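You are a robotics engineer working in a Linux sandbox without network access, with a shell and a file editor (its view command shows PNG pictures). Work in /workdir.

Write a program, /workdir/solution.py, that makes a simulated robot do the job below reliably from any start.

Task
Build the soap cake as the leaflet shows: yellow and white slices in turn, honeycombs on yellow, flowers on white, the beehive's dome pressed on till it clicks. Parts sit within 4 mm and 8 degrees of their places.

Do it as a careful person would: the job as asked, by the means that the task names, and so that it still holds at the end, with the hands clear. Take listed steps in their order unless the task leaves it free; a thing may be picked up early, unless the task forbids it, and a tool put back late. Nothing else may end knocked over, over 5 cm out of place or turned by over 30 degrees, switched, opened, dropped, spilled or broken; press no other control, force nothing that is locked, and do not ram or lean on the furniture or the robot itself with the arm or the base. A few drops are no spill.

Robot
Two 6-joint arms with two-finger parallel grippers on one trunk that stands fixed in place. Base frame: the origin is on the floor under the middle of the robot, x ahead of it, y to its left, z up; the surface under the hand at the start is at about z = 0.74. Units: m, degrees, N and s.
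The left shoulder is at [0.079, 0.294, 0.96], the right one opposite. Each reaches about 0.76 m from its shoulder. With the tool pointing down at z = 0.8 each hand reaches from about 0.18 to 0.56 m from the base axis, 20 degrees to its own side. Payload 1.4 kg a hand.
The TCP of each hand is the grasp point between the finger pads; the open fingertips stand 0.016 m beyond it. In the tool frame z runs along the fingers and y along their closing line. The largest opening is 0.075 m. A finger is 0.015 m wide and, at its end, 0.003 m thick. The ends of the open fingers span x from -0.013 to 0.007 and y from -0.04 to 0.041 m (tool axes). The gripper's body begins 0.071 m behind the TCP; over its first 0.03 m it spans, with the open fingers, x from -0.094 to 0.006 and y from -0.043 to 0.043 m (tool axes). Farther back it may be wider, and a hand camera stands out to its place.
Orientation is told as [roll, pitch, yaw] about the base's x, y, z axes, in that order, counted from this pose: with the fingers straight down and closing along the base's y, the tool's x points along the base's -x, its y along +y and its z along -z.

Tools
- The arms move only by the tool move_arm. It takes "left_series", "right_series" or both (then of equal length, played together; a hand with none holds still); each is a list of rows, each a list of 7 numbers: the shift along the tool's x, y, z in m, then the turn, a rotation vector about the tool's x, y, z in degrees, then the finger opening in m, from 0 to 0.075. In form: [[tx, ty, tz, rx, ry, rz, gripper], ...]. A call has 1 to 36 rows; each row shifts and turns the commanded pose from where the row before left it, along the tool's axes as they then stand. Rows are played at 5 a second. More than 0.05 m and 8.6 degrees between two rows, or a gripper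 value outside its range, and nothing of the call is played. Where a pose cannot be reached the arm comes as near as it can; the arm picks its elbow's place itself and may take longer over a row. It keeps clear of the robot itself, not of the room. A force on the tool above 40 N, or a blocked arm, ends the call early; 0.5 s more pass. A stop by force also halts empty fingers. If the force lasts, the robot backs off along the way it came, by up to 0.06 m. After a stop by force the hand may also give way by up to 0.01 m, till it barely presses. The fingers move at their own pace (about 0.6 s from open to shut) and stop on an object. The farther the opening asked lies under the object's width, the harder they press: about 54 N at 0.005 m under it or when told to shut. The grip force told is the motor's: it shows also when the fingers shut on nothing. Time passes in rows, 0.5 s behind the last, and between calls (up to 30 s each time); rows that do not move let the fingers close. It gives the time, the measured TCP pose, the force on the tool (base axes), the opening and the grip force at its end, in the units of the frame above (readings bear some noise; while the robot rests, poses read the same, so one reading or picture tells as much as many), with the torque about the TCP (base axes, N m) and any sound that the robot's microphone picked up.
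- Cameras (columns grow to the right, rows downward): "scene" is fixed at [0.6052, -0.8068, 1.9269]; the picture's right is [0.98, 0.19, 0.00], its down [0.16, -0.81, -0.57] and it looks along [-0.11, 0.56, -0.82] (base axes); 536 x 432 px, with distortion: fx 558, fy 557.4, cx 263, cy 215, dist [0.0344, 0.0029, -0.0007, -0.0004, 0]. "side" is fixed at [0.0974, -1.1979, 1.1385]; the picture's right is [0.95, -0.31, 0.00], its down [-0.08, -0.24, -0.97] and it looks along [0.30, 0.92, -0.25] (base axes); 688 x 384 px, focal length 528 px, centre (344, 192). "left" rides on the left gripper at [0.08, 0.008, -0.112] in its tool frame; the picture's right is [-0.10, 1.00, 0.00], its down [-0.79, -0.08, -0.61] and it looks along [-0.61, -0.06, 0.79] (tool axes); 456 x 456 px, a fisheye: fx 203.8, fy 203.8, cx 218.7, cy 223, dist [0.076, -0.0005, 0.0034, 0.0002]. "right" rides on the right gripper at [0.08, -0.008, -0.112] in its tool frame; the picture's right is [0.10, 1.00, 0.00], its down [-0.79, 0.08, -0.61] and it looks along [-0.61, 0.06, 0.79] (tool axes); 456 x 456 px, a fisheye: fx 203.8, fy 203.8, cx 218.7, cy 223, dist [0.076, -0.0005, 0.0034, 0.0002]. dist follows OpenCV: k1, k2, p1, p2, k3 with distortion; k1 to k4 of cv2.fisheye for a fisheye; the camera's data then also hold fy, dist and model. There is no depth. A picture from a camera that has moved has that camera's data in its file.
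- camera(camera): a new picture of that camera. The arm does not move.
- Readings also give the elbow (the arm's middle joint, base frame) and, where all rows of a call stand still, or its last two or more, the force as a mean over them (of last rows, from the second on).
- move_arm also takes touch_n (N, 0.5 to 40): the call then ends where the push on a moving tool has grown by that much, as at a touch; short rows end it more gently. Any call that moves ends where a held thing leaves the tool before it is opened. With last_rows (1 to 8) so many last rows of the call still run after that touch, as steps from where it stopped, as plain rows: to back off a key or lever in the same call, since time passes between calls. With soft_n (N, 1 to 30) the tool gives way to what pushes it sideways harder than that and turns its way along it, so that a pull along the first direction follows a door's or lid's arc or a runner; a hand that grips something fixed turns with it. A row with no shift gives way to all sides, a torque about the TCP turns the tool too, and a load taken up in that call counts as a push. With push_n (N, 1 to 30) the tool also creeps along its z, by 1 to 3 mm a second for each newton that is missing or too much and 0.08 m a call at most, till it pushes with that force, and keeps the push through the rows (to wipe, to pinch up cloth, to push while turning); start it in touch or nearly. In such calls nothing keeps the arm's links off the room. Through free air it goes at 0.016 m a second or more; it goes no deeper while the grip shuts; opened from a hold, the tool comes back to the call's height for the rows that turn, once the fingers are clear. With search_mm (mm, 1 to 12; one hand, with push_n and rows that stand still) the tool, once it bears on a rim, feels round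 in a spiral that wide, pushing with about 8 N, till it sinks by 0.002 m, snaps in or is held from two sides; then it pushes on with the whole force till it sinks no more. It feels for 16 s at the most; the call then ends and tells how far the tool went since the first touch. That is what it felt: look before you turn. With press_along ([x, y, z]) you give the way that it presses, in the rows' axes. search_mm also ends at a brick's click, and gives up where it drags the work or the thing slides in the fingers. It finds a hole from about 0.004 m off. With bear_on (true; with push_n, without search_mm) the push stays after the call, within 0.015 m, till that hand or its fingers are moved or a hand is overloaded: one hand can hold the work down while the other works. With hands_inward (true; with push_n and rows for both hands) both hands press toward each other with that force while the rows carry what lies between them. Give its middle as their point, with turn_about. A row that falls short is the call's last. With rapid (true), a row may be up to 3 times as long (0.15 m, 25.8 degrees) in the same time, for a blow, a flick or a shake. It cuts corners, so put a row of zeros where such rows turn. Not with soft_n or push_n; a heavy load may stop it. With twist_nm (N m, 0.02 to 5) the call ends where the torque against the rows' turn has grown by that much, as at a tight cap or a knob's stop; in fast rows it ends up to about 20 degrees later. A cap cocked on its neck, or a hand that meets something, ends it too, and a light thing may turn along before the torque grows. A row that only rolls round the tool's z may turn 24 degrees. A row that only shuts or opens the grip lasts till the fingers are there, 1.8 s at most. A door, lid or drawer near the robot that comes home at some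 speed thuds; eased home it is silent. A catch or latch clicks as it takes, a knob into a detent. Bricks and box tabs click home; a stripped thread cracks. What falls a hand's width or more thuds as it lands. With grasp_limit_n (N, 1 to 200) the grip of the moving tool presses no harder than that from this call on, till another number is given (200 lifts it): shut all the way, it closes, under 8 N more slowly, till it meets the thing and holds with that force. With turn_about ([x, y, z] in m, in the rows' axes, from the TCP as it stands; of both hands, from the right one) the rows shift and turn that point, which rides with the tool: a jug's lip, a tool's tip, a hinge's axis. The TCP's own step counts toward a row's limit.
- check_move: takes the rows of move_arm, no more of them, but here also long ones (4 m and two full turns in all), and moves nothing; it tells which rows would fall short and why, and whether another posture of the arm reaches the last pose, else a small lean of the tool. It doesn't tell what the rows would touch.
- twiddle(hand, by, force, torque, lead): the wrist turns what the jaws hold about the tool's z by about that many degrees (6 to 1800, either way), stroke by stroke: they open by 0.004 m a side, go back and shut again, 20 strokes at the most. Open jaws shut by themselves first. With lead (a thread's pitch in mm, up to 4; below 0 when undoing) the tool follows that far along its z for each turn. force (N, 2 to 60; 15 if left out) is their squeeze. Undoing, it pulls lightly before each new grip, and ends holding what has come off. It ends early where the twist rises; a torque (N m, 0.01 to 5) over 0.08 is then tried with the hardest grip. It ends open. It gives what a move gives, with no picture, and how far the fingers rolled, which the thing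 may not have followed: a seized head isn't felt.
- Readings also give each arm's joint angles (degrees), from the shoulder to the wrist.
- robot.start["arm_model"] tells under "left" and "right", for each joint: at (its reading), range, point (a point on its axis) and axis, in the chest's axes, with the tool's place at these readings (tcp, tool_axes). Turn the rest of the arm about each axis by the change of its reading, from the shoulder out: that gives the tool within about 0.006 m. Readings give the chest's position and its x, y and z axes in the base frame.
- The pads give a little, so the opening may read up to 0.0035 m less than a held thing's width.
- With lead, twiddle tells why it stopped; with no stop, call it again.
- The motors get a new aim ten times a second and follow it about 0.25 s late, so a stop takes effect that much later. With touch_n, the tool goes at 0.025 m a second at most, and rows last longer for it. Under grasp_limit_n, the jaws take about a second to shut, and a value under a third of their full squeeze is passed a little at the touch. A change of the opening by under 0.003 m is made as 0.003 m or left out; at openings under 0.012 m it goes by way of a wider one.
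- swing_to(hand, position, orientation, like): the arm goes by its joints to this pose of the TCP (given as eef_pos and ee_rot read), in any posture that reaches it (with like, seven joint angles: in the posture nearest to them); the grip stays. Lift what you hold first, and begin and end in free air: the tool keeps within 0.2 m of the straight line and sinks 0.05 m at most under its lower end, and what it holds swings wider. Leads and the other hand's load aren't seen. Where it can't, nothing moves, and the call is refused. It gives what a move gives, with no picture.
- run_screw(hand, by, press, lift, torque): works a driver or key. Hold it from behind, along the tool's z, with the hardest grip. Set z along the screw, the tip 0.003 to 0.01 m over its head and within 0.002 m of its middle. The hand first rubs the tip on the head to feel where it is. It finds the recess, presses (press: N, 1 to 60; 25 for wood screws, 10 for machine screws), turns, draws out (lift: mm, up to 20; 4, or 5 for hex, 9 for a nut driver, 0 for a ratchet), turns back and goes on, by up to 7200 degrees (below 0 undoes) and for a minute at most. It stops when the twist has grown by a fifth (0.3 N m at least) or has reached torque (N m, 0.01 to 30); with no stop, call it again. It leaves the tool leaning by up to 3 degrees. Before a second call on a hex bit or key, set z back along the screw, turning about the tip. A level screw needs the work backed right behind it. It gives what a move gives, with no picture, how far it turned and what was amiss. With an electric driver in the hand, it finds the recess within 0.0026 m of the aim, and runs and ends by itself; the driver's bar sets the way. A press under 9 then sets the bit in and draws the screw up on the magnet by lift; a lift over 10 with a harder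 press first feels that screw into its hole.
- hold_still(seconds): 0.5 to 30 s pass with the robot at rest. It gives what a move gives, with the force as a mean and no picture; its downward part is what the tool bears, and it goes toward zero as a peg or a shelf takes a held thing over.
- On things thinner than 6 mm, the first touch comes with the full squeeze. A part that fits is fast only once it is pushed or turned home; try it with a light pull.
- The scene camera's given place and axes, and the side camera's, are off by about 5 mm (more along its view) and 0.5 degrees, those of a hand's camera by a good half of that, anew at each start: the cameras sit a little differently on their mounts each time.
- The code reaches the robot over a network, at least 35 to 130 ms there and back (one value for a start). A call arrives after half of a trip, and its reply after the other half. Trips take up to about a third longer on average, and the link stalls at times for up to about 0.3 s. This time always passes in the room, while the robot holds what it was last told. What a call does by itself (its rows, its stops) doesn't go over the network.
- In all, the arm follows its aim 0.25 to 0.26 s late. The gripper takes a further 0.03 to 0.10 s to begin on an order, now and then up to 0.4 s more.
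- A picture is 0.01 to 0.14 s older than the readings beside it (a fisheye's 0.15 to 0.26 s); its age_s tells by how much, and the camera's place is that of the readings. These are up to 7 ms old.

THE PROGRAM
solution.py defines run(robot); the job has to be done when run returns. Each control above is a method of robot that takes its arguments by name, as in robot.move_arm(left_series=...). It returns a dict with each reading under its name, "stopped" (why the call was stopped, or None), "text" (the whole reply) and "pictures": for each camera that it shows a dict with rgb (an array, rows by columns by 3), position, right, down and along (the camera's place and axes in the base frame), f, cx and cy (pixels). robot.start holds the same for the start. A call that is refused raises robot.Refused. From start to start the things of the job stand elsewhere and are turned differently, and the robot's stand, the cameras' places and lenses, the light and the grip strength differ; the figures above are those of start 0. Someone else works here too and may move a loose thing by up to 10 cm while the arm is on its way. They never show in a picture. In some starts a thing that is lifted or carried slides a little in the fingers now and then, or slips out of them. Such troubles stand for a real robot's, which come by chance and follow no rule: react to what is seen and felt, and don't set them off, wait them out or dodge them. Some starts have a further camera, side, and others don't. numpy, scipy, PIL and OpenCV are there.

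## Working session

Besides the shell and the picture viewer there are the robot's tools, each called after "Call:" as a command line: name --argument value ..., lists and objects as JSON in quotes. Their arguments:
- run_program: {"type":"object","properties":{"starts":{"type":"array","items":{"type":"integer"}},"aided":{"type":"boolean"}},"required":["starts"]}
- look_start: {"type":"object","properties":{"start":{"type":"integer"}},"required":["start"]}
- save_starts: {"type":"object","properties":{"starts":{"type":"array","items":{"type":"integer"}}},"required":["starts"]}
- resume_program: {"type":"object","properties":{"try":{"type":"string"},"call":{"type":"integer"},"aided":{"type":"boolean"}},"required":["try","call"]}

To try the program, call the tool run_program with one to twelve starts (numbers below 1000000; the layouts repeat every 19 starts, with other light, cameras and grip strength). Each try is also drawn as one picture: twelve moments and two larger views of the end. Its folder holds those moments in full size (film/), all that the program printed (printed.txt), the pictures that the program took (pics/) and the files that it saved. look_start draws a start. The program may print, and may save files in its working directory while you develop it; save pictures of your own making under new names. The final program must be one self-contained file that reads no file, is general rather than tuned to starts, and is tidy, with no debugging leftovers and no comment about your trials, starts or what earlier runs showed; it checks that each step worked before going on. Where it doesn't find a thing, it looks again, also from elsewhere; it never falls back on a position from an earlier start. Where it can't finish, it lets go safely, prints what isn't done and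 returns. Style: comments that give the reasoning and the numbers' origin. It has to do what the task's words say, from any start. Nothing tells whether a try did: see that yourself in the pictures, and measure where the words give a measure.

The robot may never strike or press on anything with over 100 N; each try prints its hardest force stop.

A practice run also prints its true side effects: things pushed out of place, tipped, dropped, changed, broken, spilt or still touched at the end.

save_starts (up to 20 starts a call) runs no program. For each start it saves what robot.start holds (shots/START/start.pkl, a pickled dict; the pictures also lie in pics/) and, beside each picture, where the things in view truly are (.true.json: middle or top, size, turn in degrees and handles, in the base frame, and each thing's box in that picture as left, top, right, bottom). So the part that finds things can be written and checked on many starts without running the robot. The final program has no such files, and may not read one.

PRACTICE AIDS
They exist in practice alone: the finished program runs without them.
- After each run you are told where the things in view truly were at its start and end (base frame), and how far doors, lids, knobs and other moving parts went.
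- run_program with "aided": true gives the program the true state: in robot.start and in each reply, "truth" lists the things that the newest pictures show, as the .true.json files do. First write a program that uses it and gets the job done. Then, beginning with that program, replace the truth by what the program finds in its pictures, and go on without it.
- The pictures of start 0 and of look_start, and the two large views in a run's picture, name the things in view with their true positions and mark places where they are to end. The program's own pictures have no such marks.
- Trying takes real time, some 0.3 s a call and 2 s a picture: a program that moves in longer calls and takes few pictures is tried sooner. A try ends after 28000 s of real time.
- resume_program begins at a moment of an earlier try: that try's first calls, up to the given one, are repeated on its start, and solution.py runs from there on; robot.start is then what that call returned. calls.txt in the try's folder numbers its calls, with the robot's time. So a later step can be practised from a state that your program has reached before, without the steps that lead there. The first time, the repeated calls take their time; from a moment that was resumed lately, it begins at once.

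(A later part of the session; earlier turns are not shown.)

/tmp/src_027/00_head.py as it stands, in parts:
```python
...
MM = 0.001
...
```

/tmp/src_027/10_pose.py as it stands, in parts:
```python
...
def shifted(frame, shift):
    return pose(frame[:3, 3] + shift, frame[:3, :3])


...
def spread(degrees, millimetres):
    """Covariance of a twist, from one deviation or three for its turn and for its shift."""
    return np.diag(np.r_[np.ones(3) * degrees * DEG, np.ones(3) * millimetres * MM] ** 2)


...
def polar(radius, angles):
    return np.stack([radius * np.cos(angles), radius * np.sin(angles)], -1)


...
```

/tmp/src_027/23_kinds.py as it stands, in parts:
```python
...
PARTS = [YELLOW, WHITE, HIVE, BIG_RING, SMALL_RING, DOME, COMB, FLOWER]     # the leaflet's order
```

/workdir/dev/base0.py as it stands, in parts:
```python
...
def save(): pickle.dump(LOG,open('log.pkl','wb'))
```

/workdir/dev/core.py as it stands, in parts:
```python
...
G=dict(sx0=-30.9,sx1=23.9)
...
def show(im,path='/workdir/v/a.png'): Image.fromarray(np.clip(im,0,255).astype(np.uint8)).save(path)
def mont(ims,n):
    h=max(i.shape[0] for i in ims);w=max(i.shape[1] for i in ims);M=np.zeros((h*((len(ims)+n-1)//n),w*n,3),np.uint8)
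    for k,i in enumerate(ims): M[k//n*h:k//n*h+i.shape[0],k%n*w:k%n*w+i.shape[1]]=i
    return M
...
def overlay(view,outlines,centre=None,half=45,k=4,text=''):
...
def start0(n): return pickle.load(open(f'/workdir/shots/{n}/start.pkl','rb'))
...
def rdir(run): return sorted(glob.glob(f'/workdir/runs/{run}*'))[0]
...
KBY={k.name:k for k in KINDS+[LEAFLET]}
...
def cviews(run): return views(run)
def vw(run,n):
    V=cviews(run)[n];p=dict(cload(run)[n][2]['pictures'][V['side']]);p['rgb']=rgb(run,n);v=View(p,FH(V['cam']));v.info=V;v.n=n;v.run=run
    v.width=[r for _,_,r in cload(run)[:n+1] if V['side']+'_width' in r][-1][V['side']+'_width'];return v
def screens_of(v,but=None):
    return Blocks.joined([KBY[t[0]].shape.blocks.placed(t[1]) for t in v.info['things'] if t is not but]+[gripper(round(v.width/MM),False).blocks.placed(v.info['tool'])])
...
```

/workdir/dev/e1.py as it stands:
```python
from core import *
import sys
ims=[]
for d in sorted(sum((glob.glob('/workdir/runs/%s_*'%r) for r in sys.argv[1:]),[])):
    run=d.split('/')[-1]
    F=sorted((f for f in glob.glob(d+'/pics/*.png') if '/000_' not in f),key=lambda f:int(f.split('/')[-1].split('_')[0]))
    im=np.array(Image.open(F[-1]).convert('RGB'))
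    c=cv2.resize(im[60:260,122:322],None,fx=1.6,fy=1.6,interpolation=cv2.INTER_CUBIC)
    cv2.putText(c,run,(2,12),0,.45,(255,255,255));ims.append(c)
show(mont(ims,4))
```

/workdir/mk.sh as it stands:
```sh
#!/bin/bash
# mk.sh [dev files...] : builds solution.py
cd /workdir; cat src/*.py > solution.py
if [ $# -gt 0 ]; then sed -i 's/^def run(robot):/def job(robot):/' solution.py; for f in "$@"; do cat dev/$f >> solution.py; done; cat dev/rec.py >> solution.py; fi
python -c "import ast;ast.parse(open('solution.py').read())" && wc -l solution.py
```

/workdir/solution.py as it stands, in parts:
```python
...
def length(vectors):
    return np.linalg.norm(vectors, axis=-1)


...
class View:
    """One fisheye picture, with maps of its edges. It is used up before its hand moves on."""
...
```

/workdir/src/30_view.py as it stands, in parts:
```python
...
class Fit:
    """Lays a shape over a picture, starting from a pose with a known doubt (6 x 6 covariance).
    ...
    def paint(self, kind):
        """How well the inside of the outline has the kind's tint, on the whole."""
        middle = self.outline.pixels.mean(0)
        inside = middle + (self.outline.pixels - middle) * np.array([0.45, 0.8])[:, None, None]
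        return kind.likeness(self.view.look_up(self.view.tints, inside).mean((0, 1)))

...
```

Call:
run_program --starts '[300,301,302,303,304,305,306,307]'

```text
start 300: the program ran to its end; ended at 1413 s after 787 calls; force stops 0; side effects: none; picture: runs/027_start300/film.png
truly, at the start (base frame, m): cake plate middle [0.477, -0.042, 0.752], turned -89.0 degrees; soap honeycomb middle [0.42, -0.199, 0.753], turned 75.0 degrees; goat milk soap slice middle [0.302, 0.131, 0.767], turned -112.0 degrees; soap flower middle [0.328, -0.226, 0.747], turned 132.0 degrees; turmeric soap slice middle [0.421, 0.345, 0.773], turned 165.0 degrees; turmeric soap slice middle [0.337, 0.233, 0.767], turned -77.0 degrees; soap honeycomb middle [0.69, -0.321, 0.747], turned 45.0 degrees; goat milk soap slice middle [0.514, 0.119, 0.773], turned 175.0 degrees; goat milk soap slice middle [0.498, 0.3, 0.773], turned 91.0 degrees; turmeric soap slice middle [0.514, 0.21, 0.773], turned 180.0 degrees; soap honeycomb middle [0.555, -0.501, 0.747], turned 70.0 degrees; goat milk soap slice middle [0.59, 0.222, 0.773], turned -8.0 degrees; soap flower middle [0.644, -0.197, 0.747], turned 41.0 degrees; soap flower middle [0.485, -0.337, 0.753], turned -95.0 degrees; turmeric soap slice middle [0.564, 0.457, 0.767], turned -8.0 degrees; soap honeycomb middle [0.42, -0.474, 0.747], turned 154.0 degrees
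truly, at the end (base frame, m): cake plate middle [0.477, -0.042, 0.752], turned -89.0 degrees; soap honeycomb middle [0.414, -0.043, 0.803], turned -180.0 degrees; goat milk soap slice middle [0.518, -0.082, 0.781], turned -44.0 degrees; soap flower middle [0.434, -0.087, 0.803], turned 45.0 degrees; turmeric soap slice middle [0.476, 0.016, 0.781], turned 92.0 degrees; turmeric soap slice middle [0.478, -0.099, 0.781], turned -89.0 degrees; soap honeycomb middle [0.476, 0.02, 0.803], turned -148.0 degrees; goat milk soap slice middle [0.437, -0.084, 0.781], turned -135.0 degrees; goat milk soap slice middle [0.435, -0.001, 0.781], turned 136.0 degrees; turmeric soap slice middle [0.418, -0.043, 0.781], turned -180.0 degrees; soap honeycomb middle [0.538, -0.042, 0.803], turned 121.0 degrees; goat milk soap slice middle [0.517, -0.001, 0.781], turned 46.0 degrees; soap flower middle [0.52, 0.001, 0.803], turned 46.0 degrees; soap flower middle [0.52, -0.085, 0.803], turned -179.0 degrees; turmeric soap slice middle [0.535, -0.042, 0.781], turned 1.0 degrees; soap honeycomb middle [0.477, -0.102, 0.803], turned -29.0 degrees
the cake is complete

start 301: the program ran to its end; ended at 1848 s after 929 calls; force stops 0; side effects: none; picture: runs/027_start301/film.png
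truly, at the start (base frame, m): cake plate middle [0.491, -0.045, 0.752], turned -92.0 degrees; soap honeycomb middle [0.672, -0.294, 0.747], turned -82.0 degrees; goat milk soap slice middle [0.5, 0.128, 0.773], turned 14.0 degrees; soap flower middle [0.346, -0.107, 0.747], turned -21.0 degrees; turmeric soap slice middle [0.332, 0.228, 0.767], turned 1.0 degrees; turmeric soap slice middle [0.28, 0.141, 0.767], turned -33.0 degrees; soap honeycomb middle [0.367, -0.489, 0.747], turned -176.0 degrees; goat milk soap slice middle [0.405, 0.306, 0.773], turned -3.0 degrees; goat milk soap slice middle [0.519, 0.515, 0.767], turned -90.0 degrees; turmeric soap slice middle [0.514, 0.21, 0.773], turned 180.0 degrees; soap honeycomb middle [0.523, -0.448, 0.751], turned -21.0 degrees; goat milk soap slice middle [0.543, 0.331, 0.773], turned 46.0 degrees; soap flower middle [0.561, -0.237, 0.753], turned -134.0 degrees; soap flower middle [0.485, -0.337, 0.753], turned -95.0 degrees; turmeric soap slice middle [0.593, 0.21, 0.773], turned -5.0 degrees; soap honeycomb middle [0.577, -0.382, 0.753], turned -176.0 degrees
truly, at the end (base frame, m): cake plate middle [0.491, -0.045, 0.752], turned -92.0 degrees; soap honeycomb middle [0.493, 0.017, 0.803], turned 28.0 degrees; goat milk soap slice middle [0.452, -0.002, 0.781], turned 133.0 degrees; soap flower middle [0.446, -0.086, 0.803], turned -3.0 degrees; turmeric soap slice middle [0.494, 0.014, 0.781], turned 88.0 degrees; turmeric soap slice middle [0.488, -0.103, 0.781], turned -92.0 degrees; soap honeycomb middle [0.431, -0.043, 0.803], turned -63.0 degrees; goat milk soap slice middle [0.531, -0.087, 0.781], turned -47.0 degrees; goat milk soap slice middle [0.449, -0.084, 0.781], turned -138.0 degrees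; turmeric soap slice middle [0.434, -0.043, 0.781], turned 178.0 degrees; soap honeycomb middle [0.488, -0.107, 0.803], turned 148.0 degrees; goat milk soap slice middle [0.534, -0.005, 0.781], turned 43.0 degrees; soap flower middle [0.537, -0.004, 0.803], turned 133.0 degrees; soap flower middle [0.534, -0.089, 0.803], turned 132.0 degrees; turmeric soap slice middle [0.549, -0.048, 0.781], turned -3.0 degrees; soap honeycomb middle [0.554, -0.048, 0.803], turned 179.0 degrees
the hive base is not seen where it was
the hive base is not seen where it was
the hive base is not seen where it was
the hive base is not seen where it was
the hive base is not seen where it was
the dome is not seen where it was
the flower is not seen where it was
the flower is not seen where it was
the flower is not seen where it was
the flower is not seen where it was
the flower is not seen where it was
the flower is not seen where it was
the flower is not seen where it was
the flower is not seen where it was
the flower is not seen where it was
the cake is complete

start 302: the program ran to its end; ended at 1459 s after 809 calls; force stops 0; side effects: none; picture: runs/027_start302/film.png
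truly, at the start (base frame, m): cake plate middle [0.49, -0.095, 0.752], turned -90.0 degrees; soap honeycomb middle [0.418, -0.532, 0.747], turned -136.0 degrees; goat milk soap slice middle [0.601, 0.164, 0.773], turned -145.0 degrees; soap flower middle [0.741, -0.35, 0.747], turned 13.0 degrees; turmeric soap slice middle [0.38, 0.247, 0.773], turned 140.0 degrees; turmeric soap slice middle [0.421, 0.16, 0.773], turned 5.0 degrees; soap honeycomb middle [0.262, -0.149, 0.747], turned -154.0 degrees; goat milk soap slice middle [0.514, 0.069, 0.773], turned 175.0 degrees; goat milk soap slice middle [0.475, 0.264, 0.773], turned 20.0 degrees; turmeric soap slice middle [0.514, 0.16, 0.773], turned 180.0 degrees; soap honeycomb middle [0.328, -0.226, 0.747], turned 51.0 degrees; goat milk soap slice middle [0.628, 0.359, 0.767], turned -27.0 degrees; soap flower middle [0.464, -0.444, 0.753], turned 48.0 degrees; soap flower middle [0.485, -0.387, 0.753], turned -95.0 degrees; turmeric soap slice middle [0.299, 0.135, 0.767], turned -11.0 degrees; soap honeycomb middle [0.305, -0.462, 0.747], turned -84.0 degrees
truly, at the end (base frame, m): cake plate middle [0.49, -0.095, 0.752], turned -90.0 degrees; soap honeycomb middle [0.491, -0.035, 0.803], turned -90.0 degrees; goat milk soap slice middle [0.449, -0.137, 0.781], turned -135.0 degrees; soap flower middle [0.533, -0.052, 0.803], turned 45.0 degrees; turmeric soap slice middle [0.548, -0.095, 0.781], turned 0.0 degrees; turmeric soap slice middle [0.49, -0.038, 0.781], turned 89.0 degrees; soap honeycomb middle [0.552, -0.095, 0.803], turned 121.0 degrees; goat milk soap slice middle [0.53, -0.135, 0.781], turned -45.0 degrees; goat milk soap slice middle [0.449, -0.054, 0.781], turned 135.0 degrees;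 turmeric soap slice middle [0.432, -0.096, 0.781], turned -180.0 degrees; soap honeycomb middle [0.428, -0.097, 0.803], turned 120.0 degrees; goat milk soap slice middle [0.531, -0.054, 0.781], turned 45.0 degrees; soap flower middle [0.533, -0.137, 0.803], turned -90.0 degrees; soap flower middle [0.446, -0.139, 0.803], turned 179.0 degrees; turmeric soap slice middle [0.49, -0.153, 0.781], turned -90.0 degrees; soap honeycomb middle [0.489, -0.156, 0.803], turned -30.0 degrees
the cake is complete

start 303: the program ran to its end; ended at 1753 s after 940 calls; force stops 0; side effects: none; picture: runs/027_start303/film.png
truly, at the start (base frame, m): cake plate middle [0.489, 0.05, 0.752], turned -88.0 degrees; soap honeycomb middle [0.672, -0.163, 0.747], turned -100.0 degrees; goat milk soap slice middle [0.427, 0.373, 0.773], turned -76.0 degrees; soap flower middle [0.757, -0.305, 0.747], turned -49.0 degrees; turmeric soap slice middle [0.655, 0.284, 0.771], turned -161.0 degrees; turmeric soap slice middle [0.292, 0.189, 0.767], turned 40.0 degrees; soap honeycomb middle [0.447, -0.092, 0.753], turned -12.0 degrees; goat milk soap slice middle [0.432, 0.276, 0.773], turned -106.0 degrees; goat milk soap slice middle [0.724, 0.409, 0.767], turned -63.0 degrees; turmeric soap slice middle [0.514, 0.31, 0.773], turned 180.0 degrees; soap honeycomb middle [0.582, 0.197, 0.753], turned 56.0 degrees; goat milk soap slice middle [0.453, 0.538, 0.767], turned 138.0 degrees; soap flower middle [0.434, -0.333, 0.753], turned -7.0 degrees; soap flower middle [0.485, -0.237, 0.753], turned -95.0 degrees; turmeric soap slice middle [0.301, 0.293, 0.767], turned -15.0 degrees; soap honeycomb middle [0.535, -0.36, 0.747], turned -172.0 degrees
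truly, at the end (base frame, m): cake plate middle [0.489, 0.05, 0.752], turned -88.0 degrees; soap honeycomb middle [0.549, 0.05, 0.803], turned -118.0 degrees; goat milk soap slice middle [0.446, 0.09, 0.781], turned 137.0 degrees; soap flower middle [0.531, 0.095, 0.803], turned 91.0 degrees; turmeric soap slice middle [0.546, 0.051, 0.781], turned 2.0 degrees; turmeric soap slice middle [0.486, 0.108, 0.781], turned 92.0 degrees; soap honeycomb middle [0.429, 0.049, 0.803], turned 2.0 degrees; goat milk soap slice middle [0.449, 0.008, 0.781], turned -133.0 degrees; goat milk soap slice middle [0.531, 0.009, 0.781], turned -43.0 degrees; turmeric soap slice middle [0.491, -0.009, 0.781], turned -88.0 degrees; soap honeycomb middle [0.486, 0.11, 0.803], turned 32.0 degrees; goat milk soap slice middle [0.529, 0.092, 0.781], turned 46.0 degrees; soap flower middle [0.444, 0.092, 0.803], turned -43.0 degrees; soap flower middle [0.533, 0.006, 0.803], turned 47.0 degrees; turmeric soap slice middle [0.431, 0.049, 0.781], turned -178.0 degrees; soap honeycomb middle [0.491, -0.012, 0.803], turned -148.0 degrees
the left arm stopped: stopped in row 7 (left hand): the held thing left the tool; the commanded pose is now the measured one
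the left arm stopped: stopped in row 9 (left hand): the held thing left the tool; the commanded pose is now the measured one
the left arm stopped: stopped in row 6 (left hand): the held thing left the tool; the commanded pose is now the measured one
the small ring is not seen where it was
the cake is complete

start 304: the program ran to its end; ended at 1571 s after 785 calls; force stops 0; side effects: none; picture: runs/027_start304/film.png
truly, at the start (base frame, m): cake plate middle [0.49, 0.055, 0.752], turned -90.0 degrees; soap honeycomb middle [0.369, -0.378, 0.747], turned 26.0 degrees; goat milk soap slice middle [0.425, 0.302, 0.773], turned 138.0 degrees; soap flower middle [0.2, 0.022, 0.747], turned 180.0 degrees; turmeric soap slice middle [0.625, 0.317, 0.773], turned 94.0 degrees; turmeric soap slice middle [0.295, 0.207, 0.767], turned -101.0 degrees; soap honeycomb middle [0.5, -0.304, 0.753], turned -151.0 degrees; goat milk soap slice middle [0.648, 0.105, 0.767], turned 174.0 degrees; goat milk soap slice middle [0.551, 0.428, 0.773], turned 71.0 degrees; turmeric soap slice middle [0.514, 0.31, 0.773], turned 180.0 degrees; soap honeycomb middle [0.528, 0.193, 0.753], turned 134.0 degrees; goat milk soap slice middle [0.486, 0.526, 0.767], turned -73.0 degrees; soap flower middle [0.407, -0.125, 0.753], turned -24.0 degrees; soap flower middle [0.48, -0.235, 0.753], turned -96.0 degrees; turmeric soap slice middle [0.755, 0.43, 0.767], turned -114.0 degrees; soap honeycomb middle [0.583, -0.192, 0.753], turned 177.0 degrees
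truly, at the end (base frame, m): cake plate middle [0.49, 0.055, 0.752], turned -90.0 degrees; soap honeycomb middle [0.49, -0.005, 0.803], turned -151.0 degrees; goat milk soap slice middle [0.45, 0.095, 0.781], turned 135.0 degrees; soap flower middle [0.534, 0.011, 0.803], turned 1.0 degrees; turmeric soap slice middle [0.548, 0.055, 0.781], turned -1.0 degrees; turmeric soap slice middle [0.433, 0.054, 0.781], turned -180.0 degrees; soap honeycomb middle [0.491, 0.116, 0.803], turned -150.0 degrees; goat milk soap slice middle [0.531, 0.014, 0.781], turned -44.0 degrees; goat milk soap slice middle [0.531, 0.095, 0.781], turned 45.0 degrees; turmeric soap slice middle [0.491, 0.113, 0.781], turned 90.0 degrees; soap honeycomb middle [0.43, 0.055, 0.803], turned -60.0 degrees; goat milk soap slice middle [0.45, 0.014, 0.781], turned -135.0 degrees; soap flower middle [0.534, 0.098, 0.803], turned 44.0 degrees; soap flower middle [0.448, 0.097, 0.803], turned -134.0 degrees; turmeric soap slice middle [0.49, -0.002, 0.781], turned -90.0 degrees; soap honeycomb middle [0.552, 0.054, 0.803], turned -1.0 degrees
no hold takes the honeycomb to its place
the cake is complete

start 305: the program ran to its end; ended at 1458 s after 766 calls; force stops 0; side effects: none; picture: runs/027_start305/film.png
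truly, at the start (base frame, m): cake plate middle [0.49, 0.255, 0.752], turned -90.0 degrees; soap honeycomb middle [0.215, 0.196, 0.747], turned 21.0 degrees; goat milk soap slice middle [0.311, 0.18, 0.767], turned -173.0 degrees; soap flower middle [0.613, -0.209, 0.747], turned -75.0 degrees; turmeric soap slice middle [0.351, 0.643, 0.77], turned -95.0 degrees; turmeric soap slice middle [0.498, 0.656, 0.773], turned 40.0 degrees; soap honeycomb middle [0.405, 0.087, 0.753], turned 94.0 degrees; goat milk soap slice middle [0.476, 0.437, 0.773], turned -56.0 degrees; goat milk soap slice middle [0.638, 0.654, 0.771], turned -109.0 degrees; turmeric soap slice middle [0.5, 0.523, 0.773], turned 179.0 degrees; soap honeycomb middle [0.645, 0.296, 0.747], turned 29.0 degrees; goat milk soap slice middle [0.311, 0.372, 0.767], turned 20.0 degrees; soap flower middle [0.42, 0.027, 0.753], turned -167.0 degrees; soap flower middle [0.485, -0.037, 0.753], turned -95.0 degrees; turmeric soap slice middle [0.709, 0.567, 0.767], turned -87.0 degrees; soap honeycomb middle [0.234, 0.073, 0.747], turned 153.0 degrees
truly, at the end (base frame, m): cake plate middle [0.49, 0.255, 0.752], turned -90.0 degrees; soap honeycomb middle [0.428, 0.255, 0.803], turned -120.0 degrees; goat milk soap slice middle [0.449, 0.214, 0.781], turned -135.0 degrees; soap flower middle [0.446, 0.297, 0.803], turned 45.0 degrees; turmeric soap slice middle [0.432, 0.255, 0.781], turned 180.0 degrees; turmeric soap slice middle [0.548, 0.256, 0.781], turned 0.0 degrees; soap honeycomb middle [0.49, 0.194, 0.803], turned 30.0 degrees; goat milk soap slice middle [0.53, 0.215, 0.781], turned -45.0 degrees; goat milk soap slice middle [0.449, 0.295, 0.781], turned 135.0 degrees; turmeric soap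 slice middle [0.49, 0.312, 0.781], turned 90.0 degrees; soap honeycomb middle [0.553, 0.255, 0.803], turned 59.0 degrees; goat milk soap slice middle [0.53, 0.295, 0.781], turned 45.0 degrees; soap flower middle [0.446, 0.212, 0.803], turned -180.0 degrees; soap flower middle [0.532, 0.213, 0.803], turned -91.0 degrees; turmeric soap slice middle [0.49, 0.197, 0.781], turned -90.0 degrees; soap honeycomb middle [0.49, 0.315, 0.803], turned -90.0 degrees
the cake is complete

start 306: the program ran to its end; ended at 1519 s after 831 calls; force stops 0; side effects: none; picture: runs/027_start306/film.png
truly, at the start (base frame, m): cake plate middle [0.49, -0.045, 0.752], turned -90.0 degrees; soap honeycomb middle [0.594, -0.258, 0.751], turned 167.0 degrees; goat milk soap slice middle [0.421, 0.12, 0.773], turned 0.0 degrees; soap flower middle [0.625, -0.318, 0.747], turned 160.0 degrees; turmeric soap slice middle [0.388, 0.286, 0.773], turned -15.0 degrees; turmeric soap slice middle [0.307, 0.162, 0.767], turned -113.0 degrees; soap honeycomb middle [0.496, -0.481, 0.747], turned 102.0 degrees; goat milk soap slice middle [0.508, 0.113, 0.773], turned -38.0 degrees; goat milk soap slice middle [0.664, 0.436, 0.767], turned -109.0 degrees; turmeric soap slice middle [0.514, 0.21, 0.773], turned 180.0 degrees; soap honeycomb middle [0.669, -0.115, 0.747], turned -45.0 degrees; goat milk soap slice middle [0.514, 0.364, 0.771], turned 61.0 degrees; soap flower middle [0.282, -0.025, 0.747], turned -21.0 degrees; soap flower middle [0.485, -0.337, 0.753], turned -95.0 degrees; turmeric soap slice middle [0.654, 0.218, 0.771], turned -64.0 degrees; soap honeycomb middle [0.403, -0.388, 0.753], turned -95.0 degrees
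truly, at the end (base frame, m): cake plate middle [0.49, -0.045, 0.752], turned -90.0 degrees; soap honeycomb middle [0.552, -0.044, 0.803], turned -180.0 degrees; goat milk soap slice middle [0.45, -0.004, 0.781], turned 135.0 degrees; soap flower middle [0.534, -0.002, 0.803], turned -46.0 degrees; turmeric soap slice middle [0.489, 0.013, 0.781], turned 89.0 degrees; turmeric soap slice middle [0.49, -0.102, 0.781], turned -90.0 degrees; soap honeycomb middle [0.49, -0.106, 0.803], turned 150.0 degrees; goat milk soap slice middle [0.45, -0.087, 0.781], turned -135.0 degrees; goat milk soap slice middle [0.531, -0.085, 0.781], turned -45.0 degrees; turmeric soap slice middle [0.434, -0.045, 0.781], turned 180.0 degrees; soap honeycomb middle [0.49, 0.016, 0.803], turned 89.0 degrees; goat milk soap slice middle [0.53, -0.004, 0.781], turned 45.0 degrees; soap flower middle [0.447, -0.001, 0.803], turned 45.0 degrees; soap flower middle [0.447, -0.09, 0.803], turned -134.0 degrees; turmeric soap slice middle [0.548, -0.045, 0.781], turned 0.0 degrees; soap honeycomb middle [0.43, -0.045, 0.803], turned 0.0 degrees
the left arm stopped: stopped in row 7 (left hand): the held thing left the tool; the commanded pose is now the measured one
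the cake is complete

start 307: the program ran to its end; ended at 1724 s after 865 calls; force stops 0; side effects: none; picture: runs/027_start307/film.png
truly, at the start (base frame, m): cake plate middle [0.49, 0.055, 0.752], turned -90.0 degrees; soap honeycomb middle [0.721, -0.246, 0.747], turned 97.0 degrees; goat milk soap slice middle [0.421, 0.22, 0.773], turned 0.0 degrees; soap flower middle [0.58, -0.266, 0.753], turned 83.0 degrees; turmeric soap slice middle [0.505, 0.392, 0.773], turned -60.0 degrees; turmeric soap slice middle [0.307, 0.209, 0.767], turned 22.0 degrees; soap honeycomb middle [0.332, -0.076, 0.747], turned -96.0 degrees; goat milk soap slice middle [0.385, 0.302, 0.773], turned -3.0 degrees; goat milk soap slice middle [0.623, 0.449, 0.772], turned -123.0 degrees; turmeric soap slice middle [0.514, 0.31, 0.773], turned 180.0 degrees; soap honeycomb middle [0.426, -0.227, 0.753], turned -41.0 degrees; goat milk soap slice middle [0.409, 0.522, 0.767], turned -114.0 degrees; soap flower middle [0.392, -0.305, 0.753], turned 44.0 degrees; soap flower middle [0.485, -0.237, 0.753], turned -95.0 degrees; turmeric soap slice middle [0.515, 0.213, 0.773], turned 76.0 degrees; soap honeycomb middle [0.623, -0.135, 0.747], turned 57.0 degrees
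truly, at the end (base frame, m): cake plate middle [0.49, 0.055, 0.752], turned -90.0 degrees; soap honeycomb middle [0.553, 0.055, 0.803], turned 119.0 degrees; goat milk soap slice middle [0.532, 0.095, 0.781], turned 45.0 degrees; soap flower middle [0.535, 0.098, 0.803], turned -45.0 degrees; turmeric soap slice middle [0.49, -0.002, 0.781], turned -90.0 degrees; turmeric soap slice middle [0.491, 0.112, 0.781], turned 90.0 degrees; soap honeycomb middle [0.429, 0.056, 0.803], turned 119.0 degrees; goat milk soap slice middle [0.45, 0.096, 0.781], turned 135.0 degrees; goat milk soap slice middle [0.531, 0.013, 0.781], turned -45.0 degrees; turmeric soap slice middle [0.432, 0.055, 0.781], turned 180.0 degrees; soap honeycomb middle [0.49, -0.006, 0.803], turned -29.0 degrees; goat milk soap slice middle [0.45, 0.014, 0.781], turned -135.0 degrees; soap flower middle [0.448, 0.011, 0.803], turned 0.0 degrees; soap flower middle [0.448, 0.099, 0.803], turned -134.0 degrees; turmeric soap slice middle [0.549, 0.055, 0.781], turned 1.0 degrees; soap honeycomb middle [0.491, 0.115, 0.803], turned -31.0 degrees
the left arm stopped: stopped in row 6 (left hand): the held thing left the tool; the commanded pose is now the measured one
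the cake is complete
```

```bash
cd /workdir && cp solution.py /tmp/solution_027.py && cp solution.py dev/solution_027.keep; python dev/e1.py 027; cd dev; cat > g9.py <<'E'
from core import *
for d in sorted(glob.glob('/workdir/runs/02[267]_*')):
    run=d.split('/')[-1];o=[run]
    for s in('left','right'):
        F=sorted(glob.glob(d+'/pics/*_%s.png'%s))[1::25];G=[]
        for f in F:
            p=dict(rgb=np.array(Image.open(f).convert('RGB')),f=200,fy=200,cx=220,cy=220,dist=[0,0,0,0]);v=View(p,None);G.append((v.grain*1000,np.median(v.colour[100:220,130:320,1])*255))
        o.append('%s grain %.0f level %.0f'%(s,*np.median(G,0)))
    print(*o)
E
python g9.py
```

```text
022_start100 left grain 26 level 133 right grain 27 level 144
022_start105 left grain 20 level 96 right grain 17 level 137
022_start107 left grain 13 level 110 right grain 15 level 125
022_start108 left grain 21 level 108 right grain 13 level 120
022_start110 left grain 13 level 82 right grain 13 level 83
022_start88 left grain 19 level 109 right grain 17 level 116
022_start96 left grain 14 level 145 right grain 12 level 123
022_start98 left grain 26 level 113 right grain 25 level 131
026_start206 left grain 25 level 133 right grain 29 level 166
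026_start222 left grain 26 level 69 right grain 17 level 156
026_start227 left grain 23 level 78 right grain 14 level 96
026_start232 left grain 24 level 76 right grain 14 level 74
026_start235 left grain 20 level 127 right grain 22 level 118
026_start240 left grain 25 level 155 right grain 16 level 159
026_start241 left grain 22 level 66 right grain 14 level 90
026_start96 left grain 16 level 165 right grain 17 level 95
027_start300 left grain 16 level 86 right grain 26 level 94
027_start301 left grain 18 level 90 right grain 28 level 87
027_start302 left grain 18 level 111 right grain 21 level 131
027_start303 left grain 15 level 120 right grain 18 level 103
027_start304 left grain 18 level 83 right grain 21 level 82
027_start305 left grain 26 level 88 right grain 19 level 68
027_start306 left grain 24 level 125 right grain 13 level 133
027_start307 left grain 24 level 78 right grain 21 level 110
```

View /workdir/v/a.png

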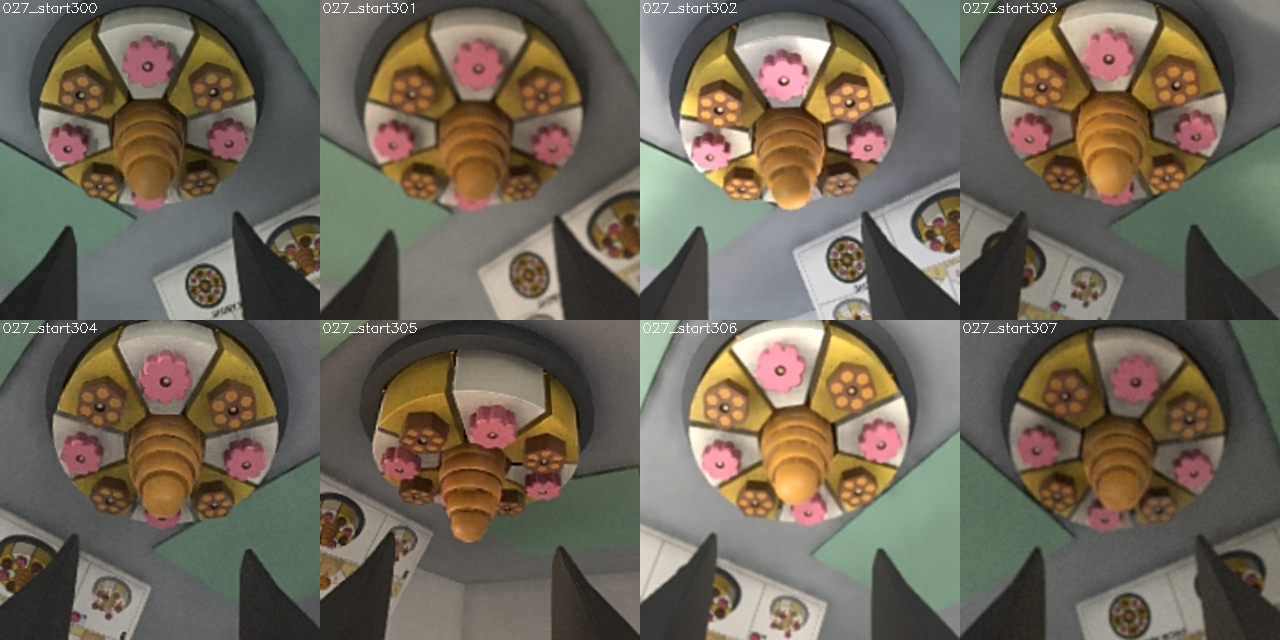

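```bash
cd /workdir/dev; cat > g9.py <<'E'
from core import *
def q(rgb):
    v=View(dict(rgb=rgb,f=200,fy=200,cx=220,cy=220,dist=[0,0,0,0]),None)
    g=cv2.cvtColor(rgb,cv2.COLOR_RGB2GRAY).astype(np.float32)
    m=[np.hypot(*np.gradient(cv2.GaussianBlur(g,(0,0),s))) for s in(.7,2)]
    k=(m[1]>np.percentile(m[1],99))&(v.lit>0)
    return v.grain*1000,np.median(v.colour[100:220,130:320,1])*255,np.percentile(m[0][k]/m[1][k],85)
R=[]
for n in list(range(200,259)):
    S=start0(n);R.append([n,*q(S['pictures']['left']['rgb']),*q(S['pictures']['right']['rgb'])])
R.append([301,*sum((q(np.array(Image.open(sorted(glob.glob('/workdir/runs/027_start301/pics/*_%s.png'%s))[0]).convert('RGB'))) for s in('left','right')),())])
R=np.array(R);print('sharp range',np.percentile(R[:,3],[0,50,100]))
for c in(4,1):
    snr=R[:,c+1]*R[:,c+2]/R[:,c];print('median',np.median(snr))
    for i in np.argsort(snr)[:7]: print(R[i],'%.1f'%snr[i])
E
python g9.py
```

```text
sharp range [1.8  2.14 2.47]
median 21.357025157537887
[301.    17.07 121.27   1.84  26.51 115.75   1.96] 8.6
[239.    25.41 124.45   2.43  23.81 120.59   1.92] 9.7
[230.    25.11 109.8    2.    19.3  105.22   1.94] 10.6
[201.    11.46 120.39   2.19  21.35 135.42   1.94] 12.3
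[245.    29.01 134.95   2.26  26.69 161.05   2.09] 12.6
[254.    12.44 123.65   1.8   19.63 136.01   1.82] 12.6
[252.    19.14 158.79   1.99  22.52 156.6    1.9 ] 13.2
median 15.66171886144432
[221.    26.2   82.16   2.04  15.3  155.19   2.13] 6.4
[241.    20.9   78.91   2.09  14.61 109.46   1.85] 7.9
[232.    20.41  85.39   2.02  14.65 184.48   2.49] 8.4
[230.    25.11 109.8    2.    19.3  105.22   1.94] 8.7
[222.    25.03 115.25   2.01  17.57 151.7    2.12] 9.3
[200.    24.95 129.57   1.85  16.07 164.92   1.97] 9.6
[219.    22.45 124.68   1.87  14.89 144.04   2.12] 10.4
```

```bash
cd /workdir && echo "_MAXK=40" > dev/x_many.py && ./mk.sh x_many.py
```

```text
2175 solution.py
```

Call:
run_program --starts '[301,221,230,239]'

```text
start 301: the program ran to its end; ended at 1776 s after 933 calls; force stops 0; side effects: none; picture: runs/028_start301/film.png
truly, at the start (base frame, m): cake plate middle [0.491, -0.045, 0.752], turned -92.0 degrees; soap honeycomb middle [0.672, -0.294, 0.747], turned -82.0 degrees; goat milk soap slice middle [0.5, 0.128, 0.773], turned 14.0 degrees; soap flower middle [0.346, -0.107, 0.747], turned -21.0 degrees; turmeric soap slice middle [0.332, 0.228, 0.767], turned 1.0 degrees; turmeric soap slice middle [0.28, 0.141, 0.767], turned -33.0 degrees; soap honeycomb middle [0.367, -0.489, 0.747], turned -176.0 degrees; goat milk soap slice middle [0.405, 0.306, 0.773], turned -3.0 degrees; goat milk soap slice middle [0.519, 0.515, 0.767], turned -90.0 degrees; turmeric soap slice middle [0.514, 0.21, 0.773], turned 180.0 degrees; soap honeycomb middle [0.523, -0.448, 0.751], turned -21.0 degrees; goat milk soap slice middle [0.543, 0.331, 0.773], turned 46.0 degrees; soap flower middle [0.561, -0.237, 0.753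], turned -134.0 degrees; soap flower middle [0.485, -0.337, 0.753], turned -95.0 degrees; turmeric soap slice middle [0.593, 0.21, 0.773], turned -5.0 degrees; soap honeycomb middle [0.577, -0.382, 0.753], turned -176.0 degrees
truly, at the end (base frame, m): cake plate middle [0.491, -0.045, 0.752], turned -92.0 degrees; soap honeycomb middle [0.553, -0.046, 0.803], turned -60.0 degrees; goat milk soap slice middle [0.532, -0.007, 0.781], turned 43.0 degrees; soap flower middle [0.534, -0.089, 0.803], turned -46.0 degrees; turmeric soap slice middle [0.493, 0.013, 0.781], turned 88.0 degrees; turmeric soap slice middle [0.488, -0.102, 0.781], turned -92.0 degrees; soap honeycomb middle [0.43, -0.043, 0.803], turned -121.0 degrees; goat milk soap slice middle [0.451, -0.003, 0.781], turned 133.0 degrees; goat milk soap slice middle [0.449, -0.084, 0.781], turned -138.0 degrees; turmeric soap slice middle [0.434, -0.043, 0.781], turned 178.0 degrees; soap honeycomb middle [0.488, -0.106, 0.803], turned 149.0 degrees; goat milk soap slice middle [0.531, -0.087, 0.781], turned -47.0 degrees; soap flower middle [0.535, -0.004, 0.803], turned 178.0 degrees; soap flower middle [0.446, -0.087, 0.803], turned 178.0 degrees; turmeric soap slice middle [0.549, -0.047, 0.781], turned -2.0 degrees; soap honeycomb middle [0.494, 0.016, 0.803], turned 87.0 degrees
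the left arm stopped: stopped in row 7 (left hand): the held thing left the tool; the commanded pose is now the measured one
the right arm stopped: stopped in row 6 (right hand): the held thing left the tool; the commanded pose is now the measured one
the hive base is not seen where it was
the hive base is not seen where it was
no hold takes the flower to its place
the flower is not seen where it was
the flower is not seen where it was
the cake is complete
real 2388 cpu 465 calls 934 seated 20

start 221: the program ran to its end; ended at 1982 s after 1040 calls; force stops 0; side effects: none; picture: runs/028_start221/film.png
truly, at the start (base frame, m): cake plate middle [0.49, 0.055, 0.752], turned -90.0 degrees; soap honeycomb middle [0.242, -0.34, 0.747], turned 16.0 degrees; goat milk soap slice middle [0.444, 0.526, 0.767], turned 51.0 degrees; soap flower middle [0.553, -0.168, 0.753], turned -60.0 degrees; turmeric soap slice middle [0.318, 0.293, 0.767], turned -29.0 degrees; turmeric soap slice middle [0.682, 0.515, 0.767], turned 31.0 degrees; soap honeycomb middle [0.514, -0.402, 0.747], turned -67.0 degrees; goat milk soap slice middle [0.513, 0.22, 0.773], turned 175.0 degrees; goat milk soap slice middle [0.608, 0.343, 0.773], turned 95.0 degrees; turmeric soap slice middle [0.513, 0.31, 0.773], turned 180.0 degrees; soap honeycomb middle [0.518, -0.289, 0.753], turned 151.0 degrees; goat milk soap slice middle [0.463, 0.404, 0.773], turned 172.0 degrees; soap flower middle [0.394, -0.18, 0.753], turned -12.0 degrees; soap flower middle [0.489, -0.231, 0.753], turned -95.0 degrees; turmeric soap slice middle [0.407, 0.215, 0.773], turned -15.0 degrees; soap honeycomb middle [0.223, -0.241, 0.747], turned 35.0 degrees
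truly, at the end (base frame, m): cake plate middle [0.49, 0.055, 0.752], turned -90.0 degrees; soap honeycomb middle [0.552, 0.055, 0.803], turned 179.0 degrees; goat milk soap slice middle [0.53, 0.095, 0.781], turned 45.0 degrees; soap flower middle [0.532, 0.097, 0.803], turned 45.0 degrees; turmeric soap slice middle [0.491, -0.003, 0.781], turned -90.0 degrees; turmeric soap slice middle [0.548, 0.055, 0.781], turned 0.0 degrees; soap honeycomb middle [0.428, 0.054, 0.803], turned 0.0 degrees; goat milk soap slice middle [0.449, 0.015, 0.781], turned -135.0 degrees; goat milk soap slice middle [0.531, 0.014, 0.781], turned -45.0 degrees; turmeric soap slice middle [0.49, 0.112, 0.781], turned 91.0 degrees; soap honeycomb middle [0.491, -0.006, 0.803], turned -30.0 degrees; goat milk soap slice middle [0.45, 0.095, 0.781], turned 135.0 degrees; soap flower middle [0.447, 0.013, 0.803], turned -1.0 degrees; soap flower middle [0.534, 0.012, 0.803], turned -90.0 degrees; turmeric soap slice middle [0.432, 0.054, 0.781], turned -180.0 degrees; soap honeycomb middle [0.49, 0.115, 0.803], turned 91.0 degrees
the hive base is not seen where it was
the hive base is not seen where it was
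no hold takes the flower to its place
the flower is not seen where it was
the flower is not seen where it was
the flower is not seen where it was
the cake is complete
real 2524 cpu 471 calls 1041 seated 20

start 230: the program ran to its end; ended at 1730 s after 911 calls; force stops 0; side effects: none; picture: runs/028_start230/film.png
truly, at the start (base frame, m): cake plate middle [0.49, -0.045, 0.752], turned -90.0 degrees; soap honeycomb middle [0.594, -0.258, 0.751], turned 167.0 degrees; goat milk soap slice middle [0.421, 0.12, 0.773], turned 0.0 degrees; soap flower middle [0.625, -0.318, 0.747], turned 160.0 degrees; turmeric soap slice middle [0.388, 0.286, 0.773], turned -15.0 degrees; turmeric soap slice middle [0.307, 0.162, 0.767], turned -113.0 degrees; soap honeycomb middle [0.496, -0.481, 0.747], turned 102.0 degrees; goat milk soap slice middle [0.508, 0.113, 0.773], turned -38.0 degrees; goat milk soap slice middle [0.664, 0.436, 0.767], turned -109.0 degrees; turmeric soap slice middle [0.514, 0.21, 0.773], turned 180.0 degrees; soap honeycomb middle [0.669, -0.115, 0.747], turned -45.0 degrees; goat milk soap slice middle [0.514, 0.364, 0.771], turned 61.0 degrees; soap flower middle [0.282, -0.025, 0.747], turned -21.0 degrees; soap flower middle [0.485, -0.337, 0.753], turned -95.0 degrees; turmeric soap slice middle [0.654, 0.218, 0.771], turned -64.0 degrees; soap honeycomb middle [0.403, -0.388, 0.753], turned -95.0 degrees
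truly, at the end (base frame, m): cake plate middle [0.49, -0.045, 0.752], turned -90.0 degrees; soap honeycomb middle [0.49, 0.015, 0.803], turned 90.0 degrees; goat milk soap slice middle [0.449, -0.004, 0.781], turned 135.0 degrees; soap flower middle [0.534, -0.002, 0.803], turned 180.0 degrees; turmeric soap slice middle [0.49, 0.012, 0.781], turned 90.0 degrees; turmeric soap slice middle [0.491, -0.103, 0.781], turned -90.0 degrees; soap honeycomb middle [0.491, -0.106, 0.803], turned -30.0 degrees; goat milk soap slice middle [0.45, -0.086, 0.781], turned -135.0 degrees; goat milk soap slice middle [0.53, -0.086, 0.781], turned -45.0 degrees; turmeric soap slice middle [0.434, -0.045, 0.781], turned -180.0 degrees; soap honeycomb middle [0.553, -0.045, 0.803], turned -121.0 degrees; goat milk soap slice middle [0.532, -0.005, 0.781], turned 45.0 degrees; soap flower middle [0.446, -0.001, 0.803], turned 46.0 degrees; soap flower middle [0.532, -0.088, 0.803], turned -180.0 degrees; turmeric soap slice middle [0.548, -0.046, 0.781], turned 0.0 degrees; soap honeycomb middle [0.431, -0.045, 0.803], turned -60.0 degrees
the left arm stopped: stopped in row 7 (left hand): the held thing left the tool; the commanded pose is now the measured one
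the right arm stopped: stopped in row 4 (right hand): the held thing left the tool; the commanded pose is now the measured one
the cake is complete
real 2278 cpu 414 calls 912 seated 20

start 239: the program ran to its end; ended at 1388 s after 757 calls; force stops 0; side effects: none; picture: runs/028_start239/film.png
truly, at the start (base frame, m): cake plate middle [0.49, 0.055, 0.752], turned -90.0 degrees; soap honeycomb middle [0.309, -0.214, 0.747], turned -133.0 degrees; goat milk soap slice middle [0.453, 0.208, 0.773], turned -82.0 degrees; soap flower middle [0.666, -0.239, 0.747], turned 135.0 degrees; turmeric soap slice middle [0.425, 0.462, 0.771], turned -43.0 degrees; turmeric soap slice middle [0.326, 0.451, 0.767], turned 165.0 degrees; soap honeycomb middle [0.257, 0.092, 0.747], turned 170.0 degrees; goat milk soap slice middle [0.71, 0.445, 0.767], turned 178.0 degrees; goat milk soap slice middle [0.547, 0.459, 0.771], turned 39.0 degrees; turmeric soap slice middle [0.513, 0.31, 0.773], turned -180.0 degrees; soap honeycomb middle [0.283, -0.029, 0.747], turned 93.0 degrees; goat milk soap slice middle [0.317, 0.224, 0.767], turned -168.0 degrees; soap flower middle [0.646, -0.103, 0.747], turned -135.0 degrees; soap flower middle [0.485, -0.237, 0.753], turned -95.0 degrees; turmeric soap slice middle [0.596, 0.351, 0.773], turned 158.0 degrees; soap honeycomb middle [0.668, -0.362, 0.747], turned 100.0 degrees
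truly, at the end (base frame, m): cake plate middle [0.49, 0.055, 0.752], turned -90.0 degrees; soap honeycomb middle [0.491, -0.005, 0.803], turned -149.0 degrees; goat milk soap slice middle [0.449, 0.096, 0.781], turned 135.0 degrees; soap flower middle [0.533, 0.098, 0.803], turned -45.0 degrees; turmeric soap slice middle [0.49, -0.002, 0.781], turned -90.0 degrees; turmeric soap slice middle [0.49, 0.113, 0.781], turned 91.0 degrees; soap honeycomb middle [0.489, 0.117, 0.803], turned 151.0 degrees; goat milk soap slice middle [0.531, 0.015, 0.781], turned -45.0 degrees; goat milk soap slice middle [0.531, 0.095, 0.781], turned 45.0 degrees; turmeric soap slice middle [0.432, 0.056, 0.781], turned 180.0 degrees; soap honeycomb middle [0.429, 0.056, 0.803], turned 0.0 degrees; goat milk soap slice middle [0.449, 0.014, 0.781], turned -135.0 degrees; soap flower middle [0.533, 0.013, 0.803], turned -91.0 degrees; soap flower middle [0.446, 0.011, 0.803], turned 0.0 degrees; turmeric soap slice middle [0.549, 0.056, 0.781], turned 1.0 degrees; soap honeycomb middle [0.552, 0.055, 0.803], turned 120.0 degrees
no hold takes the flower to its place
the flower is not seen where it was
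the cake is complete
real 1902 cpu 319 calls 758 seated 20
```

```bash
cd /workdir && ./mk.sh && md5sum solution.py; cd dev; cat > n9.py <<'E'
from core import *
ims=[]
for run in('028_start301','028_start221','028_start239'):
    V=cviews(run)
    for l in open(rdir(run)+'/trace.txt'):
        if 'not seen' in l:
            n=int(l.split()[0]);k='hive' if 'hive' in l else 'flower'
            F=sorted([f for f in V[n]['fits'] if f[6][0]==k and f[5]],key=lambda f:round(length(f[0].mean(0)-[222,200])/15))
            v=vw(run,n);v.rgb=np.clip(v.rgb*1.7,0,255).astype(np.uint8)
            ims.append(overlay(v,[F[0][0][::2]],F[0][0].mean(0),62 if k=='hive' else 31,2 if k=='hive' else 4,'%s %d %.2f/%.2f o%d'%(run[-3:],n,F[0][1],F[1][1],F[0][3])))
show(mont(ims,5))
E
python n9.py
```

```text
2104 solution.py
d3a6a132c226c141b30fb32e5fd105b5  solution.py
```

View /workdir/v/a.png

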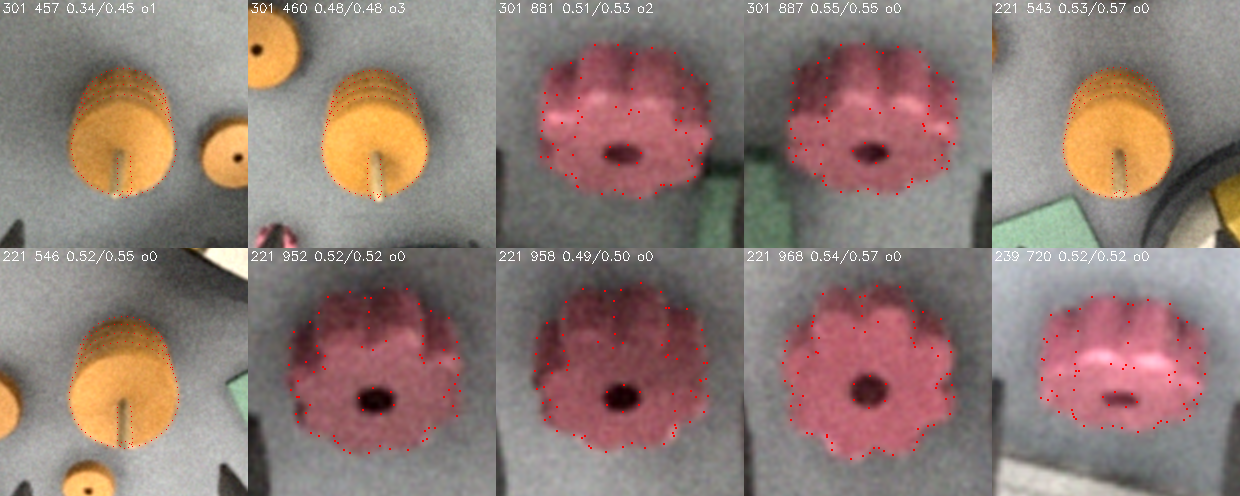

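```bash
cd /workdir/dev; cat > n9.py <<'E'
from core import *
from multiprocessing import Pool
def job(run):
    V=cviews(run);R=[];rng=np.random.default_rng(0)
    for l in open(rdir(run)+'/trace.txt'):
        if 'FETCH' not in l: continue
        n0=int(l.split()[0]);name=l.split('FETCH ')[1].split(' [')[0];P=np.array(l.split('[')[1].split(']')[0].split(),float)*MM;K=KBY[name]
        for n in sorted(k for k in V if n0<k<n0+8)[:2]:
            v=vw(run,n);c=[t for t in v.info['things'] if t[0]==name and length(t[1][:3,3]-P)<.02 and not t[3]]
            if not c: continue
            t=c[0];S=screens_of(v,t);d=np.r_[polar(1.,rng.uniform(0,6.28)),0]
            F=[Fit(v,K.shape,shifted(t[1],d*o*MM),spread(.7,.6),S,K.period) for o in(0,6,60)]
            if F[0].share>.6 and F[0].paint(K)>.2: R.append([PARTS.index(K),v.grain/np.median(v.colour[v.lit>0]),v.grain]+[f.score if f.share>.5 and f.oddness<30 else np.nan for f in F])
    return R
R=np.array(sum(Pool(4).map(job,[d.split('/')[-1] for d in glob.glob('/workdir/runs/02[268]_*')]),[]));np.save('/tmp/n9.npy',R)
print(np.percentile(R[:,1],[0,10,50,90,100]).round(3).tolist())
B=[0,.03,.04,.05,.06,.07,.08,.1,.2]
for name,ks in(('slice',[0,1]),('hive',[2]),('rings',[3,4]),('dome',[5]),('comb',[6]),('flower',[7])):
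    o=name.ljust(7)
    for lo,hi in zip(B,B[1:]):
        k=np.isin(R[:,0],ks)&(R[:,1]>lo)&(R[:,1]<=hi);o+=' | %3d %.2f %.2f'%(k.sum(),np.nanmean(R[k,3]),np.nanmin(R[k,3])) if k.any() else ' |'+' '*14
    print(o)
for c,name in((4,'6mm'),(5,'60mm')):
    print(name.ljust(7)+''.join(' |     %.2f %.2f'%tuple(np.nanpercentile(R[(R[:,1]>lo)&(R[:,1]<=hi),c],[50,95])) for lo,hi in zip(B,B[1:])))
E
python n9.py 2>/dev/null
```

```text
[0.014, 0.024, 0.04, 0.069, 0.109]
slice   |  71 0.84 0.60 |  78 0.86 0.61 |  86 0.82 0.71 |  64 0.81 0.60 |  41 0.80 0.67 |  32 0.75 0.58 |  22 0.75 0.60 |   5 0.71 0.58
hive    |  10 0.84 0.69 |  16 0.87 0.70 |  12 0.73 0.57 |  17 0.80 0.62 |   8 0.71 0.63 |   7 0.58 0.54 |   8 0.55 0.42 |              
rings   |  23 0.89 0.76 |  27 0.86 0.79 |  23 0.80 0.74 |  13 0.77 0.65 |   3 0.75 0.67 |   2 0.65 0.61 |   6 0.67 0.59 |              
dome    |  19 0.87 0.73 |  15 0.86 0.78 |  15 0.81 0.61 |   1 0.78 0.78 |   1 0.70 0.70 |   1 0.56 0.56 |               |              
comb    |  69 0.92 0.79 |  75 0.86 0.70 |  42 0.85 0.74 |  18 0.78 0.62 |  19 0.81 0.64 |   6 0.76 0.64 |   5 0.74 0.68 |              
flower  |  90 0.84 0.65 |  65 0.81 0.57 |  54 0.76 0.52 |   8 0.72 0.64 |  11 0.64 0.55 |  11 0.62 0.52 |   5 0.60 0.49 |              
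6mm     |     0.29 0.51 |     0.28 0.63 |     0.26 0.52 |     0.31 0.59 |     0.27 0.46 |     0.27 0.46 |     0.21 0.41 |     0.25 0.26
60mm    |     0.07 0.18 |     0.07 0.16 |     0.07 0.14 |     0.07 0.20 |     0.07 0.11 |     0.07 0.12 |     0.06 0.09 |     0.08 0.11
```

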